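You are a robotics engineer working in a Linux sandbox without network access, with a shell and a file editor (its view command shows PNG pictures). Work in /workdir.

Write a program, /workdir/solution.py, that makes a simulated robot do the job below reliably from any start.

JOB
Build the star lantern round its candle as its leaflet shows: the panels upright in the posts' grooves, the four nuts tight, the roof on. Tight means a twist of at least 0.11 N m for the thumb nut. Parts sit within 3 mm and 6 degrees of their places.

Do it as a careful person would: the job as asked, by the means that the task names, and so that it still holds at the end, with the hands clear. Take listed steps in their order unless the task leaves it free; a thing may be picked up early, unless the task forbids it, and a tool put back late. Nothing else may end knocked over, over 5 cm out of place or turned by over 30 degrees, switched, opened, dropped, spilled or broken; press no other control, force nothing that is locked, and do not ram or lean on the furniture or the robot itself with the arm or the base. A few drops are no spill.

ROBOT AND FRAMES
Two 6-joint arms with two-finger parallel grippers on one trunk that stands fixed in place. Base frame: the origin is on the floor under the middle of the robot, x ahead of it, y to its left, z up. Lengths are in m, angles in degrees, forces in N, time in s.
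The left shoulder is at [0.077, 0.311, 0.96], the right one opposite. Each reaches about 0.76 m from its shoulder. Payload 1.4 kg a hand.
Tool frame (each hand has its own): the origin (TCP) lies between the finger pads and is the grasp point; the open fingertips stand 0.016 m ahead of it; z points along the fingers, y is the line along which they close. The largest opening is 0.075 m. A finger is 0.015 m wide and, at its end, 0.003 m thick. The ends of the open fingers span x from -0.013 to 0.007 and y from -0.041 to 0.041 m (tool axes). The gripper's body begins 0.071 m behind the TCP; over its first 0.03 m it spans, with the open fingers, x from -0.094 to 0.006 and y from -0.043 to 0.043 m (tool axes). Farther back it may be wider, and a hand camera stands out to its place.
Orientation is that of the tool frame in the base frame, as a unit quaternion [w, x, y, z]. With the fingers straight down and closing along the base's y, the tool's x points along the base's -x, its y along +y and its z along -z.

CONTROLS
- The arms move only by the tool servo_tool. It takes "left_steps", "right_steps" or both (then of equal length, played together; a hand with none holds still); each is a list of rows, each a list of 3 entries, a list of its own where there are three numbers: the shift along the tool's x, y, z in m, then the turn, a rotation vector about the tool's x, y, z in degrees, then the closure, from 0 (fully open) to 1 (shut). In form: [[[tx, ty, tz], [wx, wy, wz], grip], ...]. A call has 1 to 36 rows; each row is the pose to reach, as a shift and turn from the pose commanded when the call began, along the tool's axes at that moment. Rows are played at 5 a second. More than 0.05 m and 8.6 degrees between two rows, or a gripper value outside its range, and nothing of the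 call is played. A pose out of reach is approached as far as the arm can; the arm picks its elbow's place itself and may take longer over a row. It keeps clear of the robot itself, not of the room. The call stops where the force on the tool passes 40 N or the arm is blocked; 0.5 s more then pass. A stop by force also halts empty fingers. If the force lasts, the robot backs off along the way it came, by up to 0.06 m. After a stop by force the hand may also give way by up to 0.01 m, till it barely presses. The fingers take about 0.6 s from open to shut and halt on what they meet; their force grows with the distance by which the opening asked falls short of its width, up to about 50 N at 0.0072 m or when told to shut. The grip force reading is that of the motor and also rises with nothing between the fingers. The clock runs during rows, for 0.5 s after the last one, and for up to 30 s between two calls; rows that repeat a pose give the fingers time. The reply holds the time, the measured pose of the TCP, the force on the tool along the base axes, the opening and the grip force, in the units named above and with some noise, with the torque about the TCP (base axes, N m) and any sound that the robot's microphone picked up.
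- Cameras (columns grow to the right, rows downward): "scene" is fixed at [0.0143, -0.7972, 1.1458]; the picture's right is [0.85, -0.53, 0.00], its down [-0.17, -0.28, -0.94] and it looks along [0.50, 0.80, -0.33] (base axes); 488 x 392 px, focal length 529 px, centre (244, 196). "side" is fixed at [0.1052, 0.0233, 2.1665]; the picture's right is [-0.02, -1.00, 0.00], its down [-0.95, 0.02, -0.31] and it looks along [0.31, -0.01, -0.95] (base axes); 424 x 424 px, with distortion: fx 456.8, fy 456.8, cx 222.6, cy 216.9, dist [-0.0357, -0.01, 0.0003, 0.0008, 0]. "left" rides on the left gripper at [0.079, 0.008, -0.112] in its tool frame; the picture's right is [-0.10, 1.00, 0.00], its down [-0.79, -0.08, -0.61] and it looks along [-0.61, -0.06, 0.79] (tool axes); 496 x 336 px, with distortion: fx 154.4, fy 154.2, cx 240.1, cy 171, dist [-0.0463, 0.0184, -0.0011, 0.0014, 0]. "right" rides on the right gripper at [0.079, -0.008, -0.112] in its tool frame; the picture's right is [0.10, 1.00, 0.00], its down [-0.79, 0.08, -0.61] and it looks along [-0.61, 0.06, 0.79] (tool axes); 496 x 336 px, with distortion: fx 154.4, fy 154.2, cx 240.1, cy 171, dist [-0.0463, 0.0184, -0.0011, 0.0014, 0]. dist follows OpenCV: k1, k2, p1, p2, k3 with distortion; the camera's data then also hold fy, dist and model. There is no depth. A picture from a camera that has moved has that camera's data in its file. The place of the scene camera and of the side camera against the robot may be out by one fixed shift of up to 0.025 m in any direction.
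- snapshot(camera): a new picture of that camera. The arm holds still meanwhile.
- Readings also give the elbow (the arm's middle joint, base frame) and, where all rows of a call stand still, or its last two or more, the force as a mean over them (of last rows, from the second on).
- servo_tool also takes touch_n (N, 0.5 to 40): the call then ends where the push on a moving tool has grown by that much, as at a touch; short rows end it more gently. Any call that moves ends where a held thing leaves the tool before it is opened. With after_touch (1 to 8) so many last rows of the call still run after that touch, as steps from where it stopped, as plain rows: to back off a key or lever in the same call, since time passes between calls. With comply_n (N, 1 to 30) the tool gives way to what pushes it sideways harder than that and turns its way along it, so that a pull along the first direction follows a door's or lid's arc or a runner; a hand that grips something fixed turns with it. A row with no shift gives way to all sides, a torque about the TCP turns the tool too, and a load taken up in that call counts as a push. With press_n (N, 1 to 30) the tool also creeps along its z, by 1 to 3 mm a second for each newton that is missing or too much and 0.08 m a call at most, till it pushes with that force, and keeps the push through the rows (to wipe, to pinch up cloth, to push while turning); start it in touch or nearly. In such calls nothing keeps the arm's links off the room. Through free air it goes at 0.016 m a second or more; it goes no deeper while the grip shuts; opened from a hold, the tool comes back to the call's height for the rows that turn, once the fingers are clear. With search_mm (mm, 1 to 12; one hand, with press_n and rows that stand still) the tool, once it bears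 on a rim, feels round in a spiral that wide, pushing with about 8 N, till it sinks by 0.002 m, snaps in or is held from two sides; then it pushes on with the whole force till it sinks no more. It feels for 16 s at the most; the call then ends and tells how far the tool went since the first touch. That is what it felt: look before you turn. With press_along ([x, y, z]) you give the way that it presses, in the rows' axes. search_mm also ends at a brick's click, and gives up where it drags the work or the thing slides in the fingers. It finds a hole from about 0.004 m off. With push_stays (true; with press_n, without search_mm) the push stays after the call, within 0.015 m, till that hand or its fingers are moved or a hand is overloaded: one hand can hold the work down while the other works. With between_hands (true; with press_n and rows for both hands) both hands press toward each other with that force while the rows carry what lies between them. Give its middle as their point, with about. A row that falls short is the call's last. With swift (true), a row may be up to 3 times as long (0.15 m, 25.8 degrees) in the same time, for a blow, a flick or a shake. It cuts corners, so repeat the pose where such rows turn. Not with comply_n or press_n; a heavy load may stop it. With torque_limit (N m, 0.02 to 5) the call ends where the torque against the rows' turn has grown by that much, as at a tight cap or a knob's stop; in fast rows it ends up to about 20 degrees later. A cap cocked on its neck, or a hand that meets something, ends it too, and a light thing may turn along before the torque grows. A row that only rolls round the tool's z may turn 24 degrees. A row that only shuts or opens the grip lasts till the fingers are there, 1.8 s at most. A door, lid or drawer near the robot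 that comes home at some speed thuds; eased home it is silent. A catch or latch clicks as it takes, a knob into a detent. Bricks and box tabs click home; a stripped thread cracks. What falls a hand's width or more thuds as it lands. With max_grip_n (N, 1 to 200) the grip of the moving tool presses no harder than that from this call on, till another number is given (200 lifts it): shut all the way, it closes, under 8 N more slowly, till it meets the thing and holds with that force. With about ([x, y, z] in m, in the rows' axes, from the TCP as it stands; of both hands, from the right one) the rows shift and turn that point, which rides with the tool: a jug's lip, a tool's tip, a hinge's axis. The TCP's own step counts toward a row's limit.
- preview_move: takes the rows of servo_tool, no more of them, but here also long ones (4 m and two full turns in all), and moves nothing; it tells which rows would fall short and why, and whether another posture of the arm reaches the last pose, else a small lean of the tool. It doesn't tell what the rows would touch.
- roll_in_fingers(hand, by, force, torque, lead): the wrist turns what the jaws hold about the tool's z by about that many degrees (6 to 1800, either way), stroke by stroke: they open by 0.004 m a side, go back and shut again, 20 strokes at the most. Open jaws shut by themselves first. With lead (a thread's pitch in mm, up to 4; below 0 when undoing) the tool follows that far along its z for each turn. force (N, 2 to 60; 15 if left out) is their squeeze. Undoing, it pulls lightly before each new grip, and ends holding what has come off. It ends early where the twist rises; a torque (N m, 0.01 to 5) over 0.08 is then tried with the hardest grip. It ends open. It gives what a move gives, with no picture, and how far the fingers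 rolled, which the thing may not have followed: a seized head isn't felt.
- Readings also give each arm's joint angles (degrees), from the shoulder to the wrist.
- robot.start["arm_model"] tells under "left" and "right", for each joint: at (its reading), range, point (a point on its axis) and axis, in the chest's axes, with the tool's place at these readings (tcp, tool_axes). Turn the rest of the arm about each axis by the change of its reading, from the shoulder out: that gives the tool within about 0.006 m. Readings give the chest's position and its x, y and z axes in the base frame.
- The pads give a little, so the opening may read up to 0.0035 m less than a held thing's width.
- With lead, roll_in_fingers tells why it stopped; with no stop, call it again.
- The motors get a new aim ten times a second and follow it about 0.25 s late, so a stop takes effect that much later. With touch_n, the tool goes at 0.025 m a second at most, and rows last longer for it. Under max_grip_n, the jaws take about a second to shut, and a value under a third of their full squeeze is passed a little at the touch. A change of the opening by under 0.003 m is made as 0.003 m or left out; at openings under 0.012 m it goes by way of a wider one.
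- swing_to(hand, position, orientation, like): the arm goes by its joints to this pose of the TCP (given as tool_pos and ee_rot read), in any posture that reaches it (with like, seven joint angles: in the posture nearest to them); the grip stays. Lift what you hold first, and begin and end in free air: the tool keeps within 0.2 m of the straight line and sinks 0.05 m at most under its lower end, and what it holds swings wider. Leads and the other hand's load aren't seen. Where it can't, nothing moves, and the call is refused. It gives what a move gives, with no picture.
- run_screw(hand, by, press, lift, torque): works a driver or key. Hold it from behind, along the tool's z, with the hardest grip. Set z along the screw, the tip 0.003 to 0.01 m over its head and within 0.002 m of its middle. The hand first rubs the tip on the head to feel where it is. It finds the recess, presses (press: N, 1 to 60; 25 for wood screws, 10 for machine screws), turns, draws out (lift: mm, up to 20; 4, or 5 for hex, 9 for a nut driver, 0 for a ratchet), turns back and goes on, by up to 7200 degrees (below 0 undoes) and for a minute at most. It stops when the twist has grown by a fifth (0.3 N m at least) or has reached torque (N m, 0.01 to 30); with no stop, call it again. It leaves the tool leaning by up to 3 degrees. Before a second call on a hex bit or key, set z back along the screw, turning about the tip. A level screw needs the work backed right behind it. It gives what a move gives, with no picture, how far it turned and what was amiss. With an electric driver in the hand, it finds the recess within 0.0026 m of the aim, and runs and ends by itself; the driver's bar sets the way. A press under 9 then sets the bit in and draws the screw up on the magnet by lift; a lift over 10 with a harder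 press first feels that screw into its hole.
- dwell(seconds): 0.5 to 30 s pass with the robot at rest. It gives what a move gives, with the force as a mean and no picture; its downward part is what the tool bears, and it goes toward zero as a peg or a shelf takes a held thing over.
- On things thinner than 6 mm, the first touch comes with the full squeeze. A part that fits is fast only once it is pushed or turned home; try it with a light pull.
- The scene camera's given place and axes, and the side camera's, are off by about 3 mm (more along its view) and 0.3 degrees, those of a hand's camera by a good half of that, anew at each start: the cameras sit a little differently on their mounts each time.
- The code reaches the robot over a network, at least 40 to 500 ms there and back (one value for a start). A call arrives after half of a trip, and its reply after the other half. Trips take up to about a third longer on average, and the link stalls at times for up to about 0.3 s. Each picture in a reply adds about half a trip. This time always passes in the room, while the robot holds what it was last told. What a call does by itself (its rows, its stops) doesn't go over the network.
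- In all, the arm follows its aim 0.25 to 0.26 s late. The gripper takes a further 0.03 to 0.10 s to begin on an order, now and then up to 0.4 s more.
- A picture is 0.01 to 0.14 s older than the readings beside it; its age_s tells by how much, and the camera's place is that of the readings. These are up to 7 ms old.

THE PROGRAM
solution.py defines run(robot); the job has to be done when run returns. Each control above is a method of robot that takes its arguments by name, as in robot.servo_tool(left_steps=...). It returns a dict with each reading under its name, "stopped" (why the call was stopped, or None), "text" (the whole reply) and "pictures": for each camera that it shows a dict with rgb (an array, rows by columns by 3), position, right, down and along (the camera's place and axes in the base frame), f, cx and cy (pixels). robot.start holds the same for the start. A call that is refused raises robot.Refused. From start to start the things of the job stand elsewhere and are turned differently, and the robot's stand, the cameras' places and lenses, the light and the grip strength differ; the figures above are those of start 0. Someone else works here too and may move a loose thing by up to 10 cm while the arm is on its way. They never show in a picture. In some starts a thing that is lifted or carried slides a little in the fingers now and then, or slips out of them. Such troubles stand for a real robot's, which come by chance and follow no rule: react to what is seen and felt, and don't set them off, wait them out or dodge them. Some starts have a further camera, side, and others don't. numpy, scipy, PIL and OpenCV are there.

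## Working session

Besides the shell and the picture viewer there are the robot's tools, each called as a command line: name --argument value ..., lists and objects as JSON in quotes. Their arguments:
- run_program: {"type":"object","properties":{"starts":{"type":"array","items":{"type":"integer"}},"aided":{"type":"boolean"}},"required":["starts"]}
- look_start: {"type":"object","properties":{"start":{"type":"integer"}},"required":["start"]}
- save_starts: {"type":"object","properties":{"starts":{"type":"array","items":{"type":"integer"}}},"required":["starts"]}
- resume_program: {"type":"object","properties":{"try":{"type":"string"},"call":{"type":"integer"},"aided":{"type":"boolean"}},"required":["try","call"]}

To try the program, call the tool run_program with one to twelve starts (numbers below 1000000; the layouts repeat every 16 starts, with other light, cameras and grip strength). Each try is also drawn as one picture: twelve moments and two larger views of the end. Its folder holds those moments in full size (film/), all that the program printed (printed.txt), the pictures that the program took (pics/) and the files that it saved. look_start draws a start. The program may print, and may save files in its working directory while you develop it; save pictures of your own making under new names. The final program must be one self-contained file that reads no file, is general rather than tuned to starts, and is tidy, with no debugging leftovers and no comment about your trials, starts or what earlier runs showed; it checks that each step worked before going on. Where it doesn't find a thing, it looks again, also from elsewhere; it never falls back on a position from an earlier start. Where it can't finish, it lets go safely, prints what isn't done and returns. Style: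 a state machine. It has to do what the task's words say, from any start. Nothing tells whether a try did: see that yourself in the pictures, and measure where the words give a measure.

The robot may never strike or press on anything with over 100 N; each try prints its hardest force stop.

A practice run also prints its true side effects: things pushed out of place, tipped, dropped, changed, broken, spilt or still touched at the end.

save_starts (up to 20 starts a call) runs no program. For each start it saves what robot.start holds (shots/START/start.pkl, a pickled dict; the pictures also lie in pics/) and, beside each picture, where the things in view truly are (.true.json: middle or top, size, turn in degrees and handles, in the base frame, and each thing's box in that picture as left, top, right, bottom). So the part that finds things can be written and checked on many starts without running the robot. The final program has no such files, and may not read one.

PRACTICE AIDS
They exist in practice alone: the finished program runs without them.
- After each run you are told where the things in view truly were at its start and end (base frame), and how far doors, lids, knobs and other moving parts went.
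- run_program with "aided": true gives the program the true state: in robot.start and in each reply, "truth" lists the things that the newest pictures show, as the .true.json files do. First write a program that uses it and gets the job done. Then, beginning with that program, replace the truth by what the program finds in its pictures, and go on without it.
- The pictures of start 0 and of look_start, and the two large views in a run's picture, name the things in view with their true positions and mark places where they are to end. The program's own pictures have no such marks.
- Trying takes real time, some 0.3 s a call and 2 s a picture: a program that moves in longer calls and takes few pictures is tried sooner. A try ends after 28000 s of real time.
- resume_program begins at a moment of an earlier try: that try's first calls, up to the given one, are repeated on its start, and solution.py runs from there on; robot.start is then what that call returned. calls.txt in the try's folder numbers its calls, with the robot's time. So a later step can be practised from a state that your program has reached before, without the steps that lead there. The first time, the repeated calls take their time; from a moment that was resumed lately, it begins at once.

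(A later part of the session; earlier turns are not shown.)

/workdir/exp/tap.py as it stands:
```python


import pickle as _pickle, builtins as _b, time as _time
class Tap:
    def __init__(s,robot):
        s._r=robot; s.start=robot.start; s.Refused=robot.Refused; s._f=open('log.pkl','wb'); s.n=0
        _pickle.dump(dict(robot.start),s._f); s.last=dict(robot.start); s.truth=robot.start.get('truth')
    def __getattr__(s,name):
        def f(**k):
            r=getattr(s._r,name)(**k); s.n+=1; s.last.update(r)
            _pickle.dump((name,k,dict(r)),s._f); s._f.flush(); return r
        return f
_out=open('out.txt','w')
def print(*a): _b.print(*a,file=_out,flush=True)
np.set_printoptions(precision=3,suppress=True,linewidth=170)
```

```bash
cd /workdir; ls; wc src/*.py; cat mk.sh; ls exp runs 2>/dev/null | head -80
```

```text
__pycache__
exp
mk.sh
o.png
pics
resume.txt
runs
shots
solution.py
src
src_014
src_016
src_017
start0
tools
view
   103    351   2365 src/a_geo.py
   285   1720  12335 src/b_shapes.py
   154    958   7122 src/c_arm.py
   310   2356  17032 src/d_view.py
   263   1459  12426 src/e_world.py
   173   1263   9697 src/f_find.py
   140   1060   7851 src/g_space.py
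   336   2506  18733 src/h_plan.py
   156   1001   7711 src/i_rig.py
   736   4351  37390 src/j_job.py
  2656  17025 132662 total
#!/bin/sh
cd /workdir; cat src/[a-y]_*.py exp/pk.py exp/tap.py exp/dev.py exp/$1.py > solution.py; python -m py_compile solution.py
exp:
ba0.pkl
base0.py
dev.py
e1.py
e2.py
e3.py
e4.py
e5.py
e6.py
err0.pkl
pk.py
r1.py
r2.py
r3.py
r4.py
tap.py

runs:
002_start2
003_start2
004_start18
004_start2
005_start18
006_start16
006_start17
006_start19
006_start20
006_start21
006_start22
006_start23
006_start24
006_start25
006_start26
006_start27
006_start34
007_start16
007_start19
007_start27
008_start19
008_start27
009_start19
010_start16
010_start25
011_start16
011_start25
012_start25
013_start25
014_start32
014_start34
014_start35
014_start37
014_start38
014_start39
014_start40
014_start41
014_start43
014_start44
014_start45
014_start47
015_start11
016_start48
016_start49
016_start50
016_start51
016_start52
016_start53
016_start56
016_start57
016_start58
016_start59
016_start62
016_start63
017_start64
017_start65
017_start68
017_start70
017_start71
017_start72
017_start73
```

```bash
cd /workdir; sed -n 1,380p src/j_job.py
```

```text
# ---------------------------------------------------------------- the job

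STEPS = ("cup", "candle", "post", "panel", "frame", "nut", "roof")
SQUEEZE = {"base": 200, "cup": 15, "candle": 15, "post": 25, "panel": 25, "frame": 40, "nut": 40, "roof": 40}
# The height over its seat, in mm, up to which a part is seen as home.
HOME = {"cup": 2.2, "candle": 2.5, "post": 2.0, "panel": 3.5, "frame": 2.2, "roof": 2.2}
PRESS_SPOTS = {"candle": [(11, 0, 40)], "panel": [(0, 0, 80)], "roof": [(0, 0, 44)],
               "frame": [(x, y, FRAME_HEIGHT) for x, y in circle(ROD, n=4)]}
NUT_TRAVEL = SEATING["nut"][0] - (FRAME_FLOOR + FRAME_HEIGHT) * MM
NUT_GRIP = tool_pose((0, 0, 19 * MM - NUT_TRAVEL), 0, 0) @ pose((MM, 0, 0))
LEAD = 0.7 * MM / (2 * np.pi)
# The twist to read off a tight nut, in N m. The reading holds the joints' friction too, so this leaves room for it.
TIGHT = 0.26
TABLE_WINDOW = np.array([(-0.212, -0.56), (0.18, 0.56)])
MOST_SETBACKS, MOST_PLANS, AWKWARD = 10, 18, 5

# How a part may creep or slide between the pads, and how it may be pushed about where it lies.
CREEP = np.r_[np.array([1, 0.05, 1]) * MM, np.array([0.1, 2, 0.05]) * DEG]
SLIDE = np.r_[np.array([5, 0.1, 5]) * MM, np.array([0.3, 8, 0.2]) * DEG]

# The right arm's first looks: a point on the mat in mm, the tool's tilt, side lean and roll, the camera's height.
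FIRST_LOOKS = ((-130, -110, 0, 0, 0, 0.97), (-120, -330, -5, 0, 0, 0.96), (-20, -330, 15, 0, 80, 0.97),
               (40, -260, 20, 0, 0, 0.96), (-20, -200, 15, 0, -80, 0.96), (40, -40, 20, 0, 0, 0.96),
               (-60, -20, 10, 15, 50, 0.95), (-100, -200, 10, -15, -40, 0.95))
SEARCH_SPOTS = np.array([(x, y) for y in (440, -440, 260, -260, 90, -90) for x in (90, -110)]) * MM


def give(thing, deviations):
    """The roof, which is held by its round knob, may also spin."""
    return np.r_[deviations[:3], np.full(3, deviations[4])] if thing.kind == "roof" else deviations


def landmarks(shape, T):
    return apply(T, shape.tips[::max(len(shape.tips) // 8, 1)])


class Job:
    """The state machine. Each state is a method that returns the name of the next one."""

    def __init__(self, robot):
        self.world = World(robot.start)
        self.rig = Rig(robot, self.world)
        self.thing = self.move = self.site = None
        self.setbacks, self.in_the_way, self.quitting = collections.Counter(), [], False

    def step(self, state):
        """Runs one state. A setback leads to recover, and too many of them to the end."""
        try:
            return getattr(self, state)()
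        except Exception as trouble:
            print(f"setback in {state}: {trouble}")
        if self.quitting:
            return {"finish": None, "let_go": "finish"}.get(state, "let_go")
        self.setbacks[self.thing] += 1
        self.quitting = self.setbacks[self.thing] > MOST_SETBACKS
        return "survey" if state == "survey" and not self.quitting else "recover"

    # ---- moving about and looking

    def park(self, arm, busy=(), asides=(-5, 20, 40, 60, 80)):
        """Takes an arm up and back; and aside, as far as it takes to keep clear of the posed shapes in busy."""
        for margin, aside in itertools.product((MARGIN, NARROW_MARGIN), asides):
            q = PARKED + np.array([arm.side * aside, -0.3 * max(aside, 0), 0, 0, 0, 0]) * DEG
            with contextlib.suppress(FellShort):
                if (all(gap_between(*body, *part, 0.05) >= 0.05 for body in busy for part in arm.bodies(q))
                        and self.rig.travel(arm, q, margin)):
                    return
        raise Trouble(f"the {arm.name} arm finds no way back")

    def reach(self, arm, T, later=()):
        """Takes an arm to a pose. The other one gives way, also for the poses that come later."""
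        other, qs = self.world.other(arm), [self.rig.posture(arm, each) for each in (T, *later)]
        busy = [body for q in qs for body in arm.bodies(q)]
        near = any(gap_between(*body, *part, 0.04) < 0.04 for body in busy for part in other.bodies())
        with contextlib.suppress(FellShort):
            if not near and self.rig.travel(arm, qs[0]):
                return
        busy += arm.bodies(np.r_[qs[0][0], PARKED[1:]])
        self.park(other, busy)
        with contextlib.suppress(FellShort):
            if self.rig.travel(arm, qs[0]):
                return
        self.park(other, busy, (60, 80, 40))
        if not (self.rig.travel(arm, qs[0]) or self.rig.travel(arm, qs[0], NARROW_MARGIN)):
            raise Trouble("there is no free way")

    def ready_fingers(self, arm, opening):
        """Sets the opening of the empty hand, in a place where its fingers have room for that."""
        space = Space(self.world, arm, alone=True)
        gaps = [space.gaps(arm.bodies(arm.q, each)[:1], 0.01).min() for each in np.linspace(arm.opening, opening, 6)]
        if min(gaps) < min(gaps[0] - MM, 0.008):
            self.park(arm)
        self.rig.fingers(arm, opening)

    def gaze(self, arm, points, before=(), busy=(), distance=0.16):
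        """Turns an arm's camera to the points, and tells whether it could."""
        for q in itertools.islice(viewpoints(self.world, arm, points, before, busy, distance), 5):
            with contextlib.suppress(FellShort):
                if self.rig.travel(arm, q):
                    return True
        return False

    def views_of(self, points, count, distance, before=()):
        """Pictures of the points from so many new sides, taken by the nearer empty hand."""
        middle, views = np.mean(points, axis=0), []
        arm = min(self.world.arms, key=lambda arm: norm(arm.shoulder[:3, 3] - middle) + bool(arm.width))
        other = self.world.other(arm)
        if min(shape.distance(apply(inv(T), points)).min() for shape, T in other.bodies()) < 0.13:
            self.park(other)
        for _ in range(count):
            if self.gaze(arm, points, [view.eye for view in [*before, *views]], distance=distance):
                views += self.rig.look(arm)
            else:
                self.park(other)
        return views

    def confirm(self, thing, views, deviations=PUSH):
        """Makes sure that a part is where it was, or near there."""
        found = self.world.follow(thing, views, deviations)
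        if found.edges < (0.15 if thing is self.world.base or found.tones > 0.7 else 0.24) * found.area / (found.area + 350):
            self.world.lose(thing)
            raise Trouble(f"the {thing.kind} is not where it was")

    def watch(self, *eyes):
        """Looks, and follows the held part if it has slid in the fingers."""
        views = self.rig.look(*eyes)
        self.world.follow(self.thing, views, give(self.thing, SLIDE))
        return views

    def spot(self, thing, views, window):
        """Looks for a missing part in the views. The base is sought with what has been built on it."""
        world, shape = self.world, thing.last_figure
        if shape in (None, thing.shape):
            return Finder(world, views).find([thing], *window, max(1.0 - 0.1 * thing.searches, 0.7))
        start = world.mat.T @ pose([*window.mean(0), thing.last_seen[2, 3]], thing.last_seen[:3, :3])
        T = hunt(views, shape, start, world.screens(), 0.12)
        if merit(views, shape, T, world.screens()).edges > 0.2:
            world.put(thing, T, FLAT)

    def seek(self, thing):
        """Looks for a missing part round where it was last seen, then all over the table."""
        world, spots, views, before = self.world, list(SEARCH_SPOTS), [], thing.last_seen
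        if before is not None:
            place = apply(before, thing.shape.centre)[:2]
            spots = [np.clip(place, *TABLE_WINDOW)] + sorted(spots, key=lambda spot: norm(spot - place))
        thing.searches += 1
        world.veils = [block_shape((-215, -560, -9), (180, 560, (thing.last_figure or thing.shape).high[2] / MM), 200)]
        try:
            for spot in spots:
                points = apply(world.mat.T, np.c_[spot + np.array(circle(0.05, n=6)), np.full(6, 0.02)])
                views = views[-6:] + self.views_of(points, 2 if views else 3, 0.19)
                self.spot(thing, views, np.clip([spot - 0.15, spot + 0.15], *TABLE_WINDOW))
                if thing.known:
                    break
            else:
                raise Trouble(f"a {thing.kind} is nowhere to be seen")
        finally:
            world.veils = []
        if thing is world.base and before is not None:
            quarters = np.round(wrap(yaw_of(before) - yaw_of(thing.local)) / (np.pi / 2))
            thing.local = thing.local @ pose(R=rot_z(quarters * np.pi / 2))

    def sight_in_seat(self, views, highest):
        """Looks for the part in its seat, or up to a height over it, and tells whether it is there."""
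        world, thing, goal = self.world, self.thing, self.move.goal
        poses = [shifted(goal.T, UP * high) for high in np.arange(-self.run_down(), highest, 1.5 * MM)]
        merits = [merit(views, thing.shape, T, world.screens(thing)) for T in poses]
        best = max(range(len(poses)), key=lambda k: merits[k].total * (1 if k else 1.1))
        if merits[best].edges < 0.12 or merits[best].edges + merits[best].tones < 0.65:
            return False
        world.put(thing, poses[best], spread(0.7, 2, 1, 1.5))
        world.hand_over(thing, goal.carrier)
        thing.seat = goal.seat
        world.observe(views, 3)
        return True

    # ---- states: finding and choosing

    def orient(self):
        """Finds the mat in the first pictures, or else from where the hands park."""
        world, rig, pictures = self.world, self.rig, self.rig.robot.start["pictures"]
        views = [world.view(pictures[arm.name], arm) for arm in world.arms]
        views += [View(picture) for name, picture in pictures.items() if name not in HANDS]
        for swing in (0, 15, -15, None):
            T = find_mat(views)
            if T is not None:
                world.put(world.mat, T, MAT_DOUBT)
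                return "survey"
            for arm in world.arms * (swing is not None):
                rig.play(arm, rig.glide(arm, arm.q, PARKED + np.array([swing, 0, 0, -25, 0, 0]) * DEG))
                views.append(rig.snap(arm))
        print("not done: everything, since the mat is nowhere to be seen")
        return None

    def survey(self):
        """Looks over the mat with both hands, learns the arms' errors, and finds the parts."""
        world, rig = self.world, self.rig
        views = [rig.snap(arm) for arm in world.arms]
        self.park(world.arms[0])
        for arm in world.arms[::-1]:
            for x, y, tilt, side, roll, height in FIRST_LOOKS:
                point = apply(world.mat.T, np.array([x, -arm.side * y, 0]) * MM)
                heading = np.arctan2(*(point - arm.shoulder[:3, 3])[1::-1])
                for more in range(0, 40, 5):
                    R = (rot_z(heading) @ rot_y(np.pi - (tilt + more) * DEG)
                         @ rot_x(-arm.side * side * DEG) @ rot_z(-arm.side * roll * DEG))
                    ray, mount = R @ [-0.3, 0, 0.95], R @ arm.mount[:3, 3]
                    q = arm.solve(pose(point - (point[2] - mount[2] - height) / ray[2] * ray - mount, R))
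                    if not np.isnan(q[0]) and Space(world, arm).gap(q, 0.03) > 0.029 and rig.travel(arm, q):
                        views.append(rig.snap(arm))
                        break
            self.park(arm)
        world.fit_mounts(views)
        world.calibrate(views, 40)
        large = ("panel", "frame", "roof", "base")
        for kinds in (large, ("post", "candle", "cup", "nut") + large):
            for kind in kinds:
                missing = [thing for thing in world.things if thing.kind == kind and not thing.known]
                if missing:
                    Finder(world, views[2:]).find(missing, *TABLE_WINDOW, 0.9)
            world.calibrate(views, 6)
        return "choose"

    def choose(self):
        """Picks the next part: first what it takes to get the base within reach, then by the leaflet."""
        world, self.move = self.world, None
        undone = [thing for thing in world.things[1:] if thing is not world.base and not thing.done]
        if self.quitting or not undone:
            return "finish"
        for self.thing in [world.base] + undone:
            if self.thing.local is None and (self.thing is world.base or not self.thing.searches):
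                return "search"
        self.site, self.in_the_way = None, []
        if not any(post.done for post in world.parts("post")) and world.base.plans < 3:
            self.site, self.in_the_way = work_spot(world)
        if self.site:
            self.thing = (self.in_the_way + [world.base])[0]
        else:
            kind = min((thing.kind for thing in undone), key=STEPS.index)
            self.thing = min((thing for thing in undone if thing.kind == kind), key=lambda thing: (
                thing.seat is None, not thing.known,
                thing.known and norm(thing.middle - world.arms[0].shoulder[:3, 3]) + self.setbacks[thing] // 2))
        if self.thing.seat is not None:
            self.move = self.thing.move
            return "check"
        return "inspect" if self.thing.known else "search"

    def search(self):
        """Looks for a missing part: in its seat if it was last seen there, else on the table."""
        world, thing, move = self.world, self.thing, self.thing.move
        taken = [None] + [other.seat for other in world.parts(thing.kind)]
        if (move and move.goal.seat not in taken and move.goal.carrier.known
                and norm((world.mat.T @ thing.last_seen - move.goal.T)[:2, 3]) < 0.05):
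            self.move = move
            if self.sight_in_seat(self.views_of(landmarks(thing.shape, move.goal.T), 2, 0.14), move.goal.entry + 2 * MM):
                return "check"
        self.seek(thing)
        return "choose"

    def inspect(self):
        """Looks at the part from two sides or more, and settles how it lies."""
        world, thing = self.world, self.thing
        points = landmarks(thing.shape, thing.T)
        views = self.views_of(points, 2, 0.14)
        if thing.kind in ("post", "cup", "nut") and thing.carrier is world.mat:
            world.lose(thing)
            middle = apply(thing.last_seen, thing.shape.centre)[:2]
            Finder(world, views).find([thing], middle - 0.02, middle + 0.02, 0.7)
            if not thing.known:
                raise Trouble(f"the {thing.kind} is not where it was")
        else:
            self.confirm(thing, views)
        more = views
        while thing.kind == "post" and more:
            world.read_grooves(thing, more)
            sure = np.abs(thing.votes[:2] - thing.votes[2:]).min() >= 5
            more = [] if sure or len(views) > 4 else self.views_of(points, 1, 0.13, views)
            views = views + more
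        return "plan"

    def choices(self, seated):
        """Sets of goals for the part, best first: its seats, then places from where there may be a way to them."""
        world, thing = self.world, self.thing
        if thing is world.base:
            yield [Goal(world.mat, self.site.local @ pose(R=rot_z(k * np.pi / 2))) for k in range(4)]
            return
        if seated and thing not in self.in_the_way:
            yield seats(world, thing.kind)
        if thing.held:
            yield [goal for goal in (self.move.goal, self.move.source) if goal.seat is None]
        turns = [rest for rest, _ in RESTS[thing.kind][thing.kind == "panel":]]
        if thing.kind in LEANS and tilt_of(thing.T) > 45 * DEG:
            turns.insert(1, rot_x(LEANS[thing.kind] * DEG))
        if thing.kind in LEANS and tilt_of(thing.T) > 150 * DEG:
            turns.insert(3, rot_x(110 * DEG))
        if thing.held:
            turns.append((inv(world.mat.T) @ thing.T)[:3, :3])
        for R, arm in itertools.product(turns, world.arms[:1 + thing.held]):
            yield rests(world, thing, R, (self.site or world.base).local, arm)

    def plan(self):
        """Plans the part's move. If its way to the seat is awkward, it is first put down in a better place."""
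        thing = self.thing
        thing.plans += 1
        if thing.plans > MOST_PLANS:
            return "finish"
        for lenient in (False, True)[thing.plans > 3:]:
            moves = filter(None, (plan_move(self.world, thing, goals, lenient) for goals in self.choices(True) if goals))
            move = next(moves, None)
            if move and move.goal.entry and move.cost > AWKWARD and thing.kind in LEANS and thing.plans == 1:
                move = min([move, *itertools.islice(moves, 1)], key=lambda move: (tilt_of(move.goal.T) > 0.1, move.cost))
            if move:
                self.move = thing.move = move
                return "take"
        raise Trouble(f"no way to move the {thing.kind}")

    # ---- states: moving a part

    def take(self):
        """Brings the hand round the part by sight, and grips it."""
        world, rig, move = self.world, self.rig, self.move
        arm, thing = move.arm, move.thing
        T = thing.T @ move.taken
        self.ready_fingers(arm, move.opening)
        self.reach(arm, shifted(T, -T[:3, 2] * BACK), [T])
        views = rig.look(arm)
        self.confirm(thing, views)
        if norm(thing.middle - apply(move.source.T, thing.shape.centre)) > 5 * MM:
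            return "choose"
        if thing.kind == "post" and world.read_grooves(thing, views):
            return "plan"
        move.near = True
        if move.opening - move.width < 8 * MM:
            self.steer(arm, lambda: thing.T @ move.taken @ pose((0, 0, -0.018)), 0.6 * MM)
        self.steer(arm, lambda: thing.T @ move.taken, 1.5 * MM)
        if thing.kind == "panel" and tilt_of(thing.T) > 60 * DEG:
            rig.line(arm, shifted(thing.T @ move.taken, 4 * MM * arm.downward() - 2 * MM * UP), UPRIGHT)
        self.pinch(SQUEEZE[thing.kind])
        world.hand_over(thing, arm)
        pinch, narrow = apply(thing.local, apply(move.held, move.pinch)), move.width < 0.05
        turn = rot_log(move.held[:3, :3].T @ thing.local[:3, :3].T) * [1, 0, narrow]
        thing.local = pose(pinch * [1, 0, 1], rot_exp(turn)) @ shifted(thing.local, -pinch)
        world.forget(thing.states, np.zeros(6))
        world.loosen(thing, np.r_[np.array([1, 0.3, 1]) * MM, np.array([0.3, 3, 0.2 if narrow else 2]) * DEG], pinch)
        return "lift"

    def pinch(self, force):
        """Shuts the fingers, and makes sure by their opening that the part is between them."""
        move = self.move
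        self.rig.grip(move.arm, force)
        if abs(move.arm.width - move.width) > min(4 * MM, 0.6 * move.width):
            self.world.lose(move.thing)
            raise Trouble(f"the {move.thing.kind} is not in the fingers")

    def lift(self):
        """Lifts the part, and learns how far its weight draws the arm down."""
        rig, move, arm = self.rig, self.move, self.move.arm
        lifted = shifted(arm.tool(), UP * move.lift)
        move.ceiling = lifted[2, 3]
        rig.line(arm, shifted(lifted, 4 * MM * UP), step=4 * MM)
        for _ in range(4):
            rig.line(arm, lifted, UPRIGHT)
            rig.weigh(arm, UPRIGHT, 0.8)
            if arm.tool()[2, 3] > lifted[2, 3] - 6 * MM:
                self.watch(arm)
                return "redirect" if self.slid_too_far() else "carry"
        rig.line(arm, shifted(lifted, -UP * move.lift))
        self.world.lose(move.thing)
        raise Trouble(f"the {move.thing.kind} does not come up")

    def steer(self, arm, target, tolerance):
        """Brings the empty hand, by sight, to a pose that follows what it sees."""
        for _ in range(3):
            self.rig.line(arm, target(), GENTLE)
            self.rig.look(arm)
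            if (np.abs((inv(target()) @ arm.tool())[:3, 3]) < [1.5 * MM, tolerance, 1.5 * MM]).all():
                return
```

```bash
cd /workdir; sed -n 380,740p src/j_job.py
```

```text
    def holding(self, high):
        """The tool's pose that has the part by so much over its goal."""
        return shifted(self.move.goal.T, UP * high) @ inv(self.thing.local)

    def height(self):
        return (self.thing.T - self.move.goal.T)[2, 3]

    def slid_too_far(self):
        """Whether the part has slid so far in the fingers that the plan for putting it down no longer holds."""
        move = self.move
        slide = offset(move.held, inv(self.thing.local))
        if norm(slide[:3]) < 3 * MM and norm(slide[3:]) < 5 * DEG:
            return False
        move.held = inv(self.thing.local)
        space = Space(self.world, move.arm, [self.thing], alone=True)
        return norm(slide[3:]) > 15 * DEG or np.isinf(move.rate_placing(space))

    def keep_hold(self):
        self.move.lenient = True
        if self.slid_too_far():
            raise Trouble(f"the {self.thing.kind} has slid in the fingers")

    def redirect(self):
        """Finds a goal for the part as it now lies in the fingers."""
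        move = self.move
        move.thing.plans += 1
        seated = not move.given_up and move.thing.plans <= MOST_PLANS
        for goals in itertools.chain(self.choices(seated), [[move.source]]):
            if plan_placing(move, [goal for goal in goals if goal not in move.given_up]):
                return "carry"
        raise Trouble(f"there is no place for the {self.thing.kind}")

    def carry(self):
        move = self.move
        self.reach(move.arm, self.holding(move.goal.rise), [self.holding(move.stop)])
        move.ceiling = move.arm.tool()[2, 3]
        return "align" if move.goal.entry else "put"

    def put(self):
        """Sets the part down on the mat."""
        self.watch(self.move.arm)
        self.keep_hold()
        self.rig.line(self.move.arm, self.holding(self.move.stop - MM), GENTLE, 3 * MM)
        return "release"

    def observers(self):
        """Brings the free hand's camera to the mouth of the seat. Returns the arms that see it."""
        move, goal, other = self.move, self.move.goal, self.world.other(self.move.arm)
        foot = move.thing.shape.tips[move.thing.shape.tips[:, 2] < 2 * MM]
        points = apply(shifted(goal.T, UP * (goal.entry + 4 * MM)), foot[::max(len(foot) // 6, 1)])
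        busy = [body for high in (goal.entry + 4 * MM, move.stop, goal.rise)
                for body in move.arm.bodies(self.rig.posture(move.arm, self.holding(high)))]
        own = (self.holding(goal.entry) @ move.arm.eye())[:3, 3]
        return [move.arm] + [other] * self.gaze(other, points, [own], busy, 0.14 + 0.01 * self.setbacks[move.thing])

    def align(self):
        """Steers the part to just over the mouth of its seat, by sight."""
        world, rig, move, goal = self.world, self.rig, self.move, self.move.goal
        arm, thing, high = move.arm, move.thing, goal.entry + 6 * MM
        move.eyes = self.observers()
        world.loosen(thing, give(thing, CREEP), move.pinch)
        views = self.watch(*move.eyes)
        if goal.seat is not None:
            self.confirm(world.base, views)
        if thing.kind == "post" and world.read_grooves(thing, views):
            return "redirect"
        if self.slid_too_far():
            return "redirect"
        if norm((thing.T - goal.T)[:2, 3]) > 0.025:
            raise Trouble(f"the {thing.kind} is not over its seat")
        if goal.rise > goal.entry + 30 * MM:
            rig.line(arm, self.holding(goal.entry + 20 * MM), step=7 * MM)
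            self.watch(*move.eyes)
        shake, tolerance = FULL, (0.6 if thing.kind in ("panel", "nut", "frame") else 0.9) * MM
        for attempt in range(6):
            self.keep_hold()
            T = self.holding(high)
            if shake is UPRIGHT:
                q = np.where(UPRIGHT > 0, rig.posture(arm, T), rig.commanded(arm))
                T = arm.tool(q + arm.errors[PLAY] * LASTING)
            rig.line(arm, T, shake)
            rig.weigh(arm, shake, 1 / (attempt + 2))
            self.watch(*move.eyes)
            miss = offset(shifted(goal.T, UP * high), thing.T)
            ahead, aside = (rot_z(-arm.q[0]) @ miss[:3])[:2]
            shake = UPRIGHT if abs(aside) < 0.8 * tolerance and norm(miss[3:]) < 0.8 * DEG else FULL
            if shake is UPRIGHT and np.hypot(ahead, aside) < tolerance * (1 + attempt / 4):
                break
        if norm(miss[:2]) > 4 * MM:
            raise Trouble(f"the {thing.kind} does not come to rest over its seat")
        return "insert"

    def sink(self, low, enough, radii, rim=np.inf):
        """Lets the part down towards the height low till it is below enough: straight, or in circles of the radii in mm.

        At the height rim there is an edge that it may catch on.
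        """
        world, rig, move = self.world, self.rig, self.move
        for attempt, radius in enumerate(radii):
            self.keep_hold()
            high = self.height()
            outside = high > rim - 1.2 * MM
            if radius:
                if attempt and outside:
                    rig.line(move.arm, self.holding(high + 3 * MM))
                rig.stir(move.arm, self.holding(min(high, rim)), radius * MM, np.clip(min(high, rim) - low, 0, 9 * MM))
            else:
                rig.line(move.arm, self.holding(low), UPRIGHT if outside else GENTLE, 4 * MM, fade=outside or low < 0)
            world.loosen(world.base, spread(0.7, 0.7, 0, 0))
            world.loosen(move.thing, give(move.thing, CREEP / 2), move.pinch)
            self.watch(*move.eyes)
            if self.height() < enough + 0.3 * MM * attempt:
                return
        raise Trouble(f"the {move.thing.kind} does not go in")

    def insert(self):
        """Slides the part into its seat, and makes sure by the depth that it went in."""
        move, kind, entry = self.move, self.thing.kind, self.move.goal.entry
        if entry > 10 * MM:
            self.sink(entry - 7 * MM, entry - 3.8 * MM, (0, 1.0, 1.6, 2.4) if kind == "panel" else (1.2, 2.0, 2.8), entry)
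            last = max(move.stop, 7 * MM)
            for low in np.linspace(entry - 7 * MM, last, int(max(entry - last - 10 * MM, 0) / 0.045 + 1.99))[1:]:
                self.sink(low, low + 6 * MM, (0, 1.2, 0, 2.0, 0))
        rim = (PLATE - SOCKET_FLOOR) * MM if kind == "post" else entry
        if rim < 10 * MM:
            self.sink(-2.5 * MM, (2.0 if kind in ("nut", "roof") else 1.2) * MM, (1.2, 2.0, 2.8, 1.6), rim)
        elif not move.stop:
            self.sink(-2.5 * MM, (HOME[kind] - 0.3) * MM, (0, 1.2, 2.0))
        return "release"

    def open_hand(self, opening):
        """Takes the strain off the arm, and opens its fingers."""
        arm = self.move.arm
        if arm.width:
            arm.droop, arm.width = np.zeros(6), 0.0
            self.rig.play(arm, [arm.q])
        self.rig.fingers(arm, opening)
        self.rig.steady(arm)

    def release(self):
        """Lets go and draws back. A panel that was held by its edges slides down the last part of its grooves."""
        world, rig, move = self.world, self.rig, self.move
        arm, thing = move.arm, move.thing
        world.hand_over(thing, move.goal.carrier)
        self.open_hand(move.parting)
        thing.seat = move.goal.seat
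        world.loosen(thing, spread(1, 2, 1 if thing.seat is None else 2, 2))
        rig.line(arm, shifted(rig.aimed(arm), move.retreat), step=7 * MM)
        move.near = False
        if move.stop:
            world.lose(thing)
        views = rig.look(*world.arms)
        if move.stop and not self.sight_in_seat(views, move.stop + 8 * MM):
            raise Trouble(f"the {thing.kind} is not in its seat")
        if thing.seat is not None and thing.kind != "nut":
            self.confirm(thing, views, spread(2, 3, 5, 3))
        return "choose" if thing.seat is None else "check"

    def check(self):
        """Judges by the last look whether the part has come home."""
        thing, move = self.thing, self.move
        miss = offset(move.goal.T, thing.T)
        if thing.kind == "nut":
            return "mount"
        if norm(miss[:2]) < 3 * MM and miss[2] < (HOME[thing.kind] + 1.5 * move.pressed) * MM and tilt_of(thing.T) < 5 * DEG:
            thing.done = True
            return "choose"
        if thing.kind in PRESS_SPOTS and not move.pressed:
            return "press"
        thing.seat = None
        raise Trouble(f"the {thing.kind} has not come home")

    def press(self):
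        """Pushes a part that stands too high down with the tips of the shut fingers."""
        world, rig, thing = self.world, self.rig, self.thing
        self.move.pressed, depth = True, max(self.height(), 0)
        point = max(apply(thing.T, np.array(PRESS_SPOTS[thing.kind]) * MM), key=lambda point: point[2])
        found = plan_press(world, thing, point, depth)
        if found:
            arm, T = found
            self.ready_fingers(arm, 0)
            self.reach(arm, shifted(T, 0.025 * UP), [T])
            self.steer(arm, lambda: shifted(T, 5 * MM * UP), 1.5 * MM)
            rig.line(arm, shifted(T, -UP * depth + 6 * MM * arm.downward()), GENTLE, 3 * MM)
            rig.line(arm, shifted(T, 0.04 * UP), step=7 * MM)
            world.lose(thing)
            if not self.sight_in_seat(rig.look(*world.arms), depth + 5 * MM):
                raise Trouble(f"the {thing.kind} is not in its seat")
        return "check"

    # ---- states: the nuts

    def round_nut(self, arm):
        """The tool's poses round the rod, by the hand's roll from its middle; a growing roll does the nut up."""
        T = self.move.goal.T
        heading = np.arctan2(*(T[:3, 3] - arm.shoulder[:3, 3])[1::-1])
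        middle = yaw_of(tool_pose(T[:3, 3], heading, 0) @ inv(T @ NUT_GRIP))
        return lambda roll: T @ pose(R=rot_z(middle - roll)) @ NUT_GRIP

    def free_rolls(self, arm):
        """The ends of the widest range of roll over which a hand can go round the nut."""
        path, space = self.round_nut(arm), Space(self.world, arm, [self.thing], alone=True)

        def free(roll):
            q = arm.solve(path(roll))
            return strain(q) < 1.2 and space.gaps(arm.bodies(q, self.move.parting), 3 * MM).min() > MM

        runs = [list(run) for fine, run in itertools.groupby(np.arange(-132, 133, 6) * DEG, free) if fine]
        widest = max(runs, key=len, default=[0.0])
        return widest[0], widest[-1]

    def run_down(self):
        """How far the nut has run down its thread, going by its turns."""
        return min(self.move.turned * LEAD, NUT_TRAVEL)

    def mount(self):
        """Picks the hand that has the most room to turn the nut, and sends the other one away."""
        move = self.move
        move.parting, move.retreat = move.opened(5 * MM), 0.04 * UP
        move.arm = max(self.world.arms, key=lambda arm: np.ptp(self.free_rolls(arm)))
        self.park(self.world.other(move.arm))
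        return "screw"

    def come_round_nut(self, force):
        """Takes the open hand back to the start of a stroke, looks and grips. Returns the stroke's path and its ends."""
        world, rig, move = self.world, self.rig, self.move
        arm, nut = move.arm, move.thing
        (first, last), path = self.free_rolls(arm), self.round_nut(arm)
        if last - first < 35 * DEG:
            raise Trouble("there is no room to turn the nut")
        nut.local = shifted(move.goal.local, -UP * self.run_down())
        world.forget(nut.states, spread(0.3, 0, 1, 0.5))
        now = yaw_of(path(0) @ inv(rig.aimed(arm)))
        if move.near and norm((path(now) - arm.tool())[:3, 3]) < 0.015:
            rig.turn(arm, path, now, first, 22 * DEG)
        else:
            self.ready_fingers(arm, move.parting)
            self.reach(arm, shifted(path(first), 0.03 * UP), [path(roll) for roll in np.linspace(first, last, 5)])
            world.loosen(world.base, spread(1, 1, 0, 0))
            self.confirm(world.base, rig.look(arm))
            move.near = True
            rig.line(arm, self.round_nut(arm)(first), GENTLE)
        world.loosen(world.base, spread(1.5, 1.5, 0, 0))
        self.confirm(world.base, rig.look(arm))
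        path = self.round_nut(arm)
        if norm((path(first) - arm.tool())[:2, 3]) > 2 * MM:
            rig.line(arm, path(first), GENTLE)
        self.pinch(force)
        return path, first, last

    def screw(self):
        """One stroke with a light grip. It bears down, so that the lantern stays where it is."""
        rig, move, arm = self.rig, self.move, self.move.arm
        path, first, last = self.come_round_nut(12)
        down = 8 * MM * arm.downward()
        rig.line(arm, shifted(path(first), down))
        try:
            rig.turn(arm, lambda roll: shifted(path(roll), down), first, last, 14 * DEG, torque_limit=0.1)
            stiff = False
        except Stopped:
            stiff = True
        move.turned += yaw_of(path((first + last) / 2) @ inv(arm.tool())) + (last - first) / 2
        self.open_hand(move.parting)
        return "tighten" if stiff or move.turned * LEAD > 1.03 * NUT_TRAVEL else "screw"

    def tighten(self):
        """Turns on in small steps with the hardest grip, pressing the lantern on the mat, till the twist is enough.

        The pads slip round the nut until they bear on its flats, so a slack start tells nothing.
        """
        rig, move, arm = self.rig, self.move, self.move.arm
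        path, first, last = self.come_round_nut(200)
        roll, depth, twists = first, 16 * MM, [0.0] * 3
        rig.line(arm, shifted(path(roll), depth * arm.downward()))
        while twists[-1] < TIGHT and roll < min(first + (100 if max(twists[-3:]) > 0.1 else 55) * DEG, last):
            roll += np.clip(10 * (TIGHT + 0.04 - twists[-1]), 1, 2.5) * DEG
            depth = min(depth + 2 * MM * (twists[-1] > 0.15), 24 * MM)
            twists.append(rig.twist(arm, shifted(path(roll), depth * arm.downward())))
            if np.mean(twists[-6:]) > 0.2:
                break
        self.open_hand(move.parting)
        if twists[-1] < TIGHT and np.convolve(twists, np.ones(4) / 4).max() < 0.2:
            move.slack_tries += 1
            if move.slack_tries > 6:
                raise Trouble("the nut does not get tight")
            return "screw"
        if self.run_down() < NUT_TRAVEL / 2 and self.height() > -NUT_TRAVEL / 2:
            raise Trouble("the nut sticks before it is down")
        move.thing.done = True
        rig.line(arm, shifted(rig.aimed(arm), move.retreat), step=7 * MM)
        return "choose"

    # ---- states: setbacks and the end

    def recover(self):
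        """Gets clear after a setback, and finds out how things stand."""
        world, rig, move, thing = self.world, self.rig, self.move, self.thing
        world.loosen(world.mat, spread(2, 0.4, 0, 0))
        if move is None:
            return "choose"
        arm = move.arm
        if move.near and world.base.known and thing is not world.base:
            world.loosen(world.base, spread(2, 2, 0, 0))
        if thing.held and arm.holds:
            if self.quitting or self.setbacks[thing] % {"cup": 1, "nut": 1, "panel": np.inf}.get(thing.kind, 3) == 0:
                move.given_up.append(move.goal)
            ceiling, move.ceiling = move.ceiling, 0.0
            if ceiling:
                rig.withdraw(arm, UP * max(ceiling - arm.tool()[2, 3], 0.015))
            if not world.base.known:
                self.seek(world.base)
            world.loosen(thing, give(thing, 2 * CREEP), move.pinch)
            self.watch(arm)
            with contextlib.suppress(Trouble):
                self.park(world.other(arm))
            return "redirect"
        if thing.seat is None:
            thing.shunned.append((move.source.T @ move.taken)[:3, :3])
        if move.near:
            if not (thing.seat is not None and move.turned):
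                world.lose(thing)
            at_source = norm((move.source.T @ move.taken - arm.tool())[:3, 3]) < 0.03
            self.open_hand(move.opening if at_source else move.parting)
            move.near = False
            rig.withdraw(arm, -BACK * arm.tool()[:3, 2] if at_source else move.retreat)
        return "choose"

    def let_go(self):
        """Lets a part that cannot be put back down on whatever lies under it."""
        for arm in self.world.arms:
            for thing in [thing for thing in self.world.parts() if thing.carrier is arm]:
                drop = apply(thing.T, thing.shape.tips)[:, 2].min() - self.world.mat.T[2, 3]
                with contextlib.suppress(Trouble):
                    self.rig.line(arm, shifted(arm.tool(), -UP * drop), touch_n=5)
                self.world.hand_over(thing, self.world.mat)
            if arm.width:
                self.rig.fingers(arm, min(arm.width + 0.012, 0.075))
                self.rig.line(arm, shifted(arm.tool(), 0.04 * UP))
        return "finish"

    def finish(self):
        """Tells what is not done, and takes the hands away."""
        undone = collections.Counter(thing.kind for thing in self.world.things[2:] if not thing.done)
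        print("not done: " + ", ".join(f"{undone[kind]} {kind}" for kind in STEPS if undone[kind]) if undone
              else "the lantern is built")
        self.quitting = True
        for arm in self.world.arms:
            with contextlib.suppress(Trouble):
                self.park(arm)
        return None


def run(robot):
    job, state = Job(robot), "orient"
    while state:
        state = job.step(state)
```

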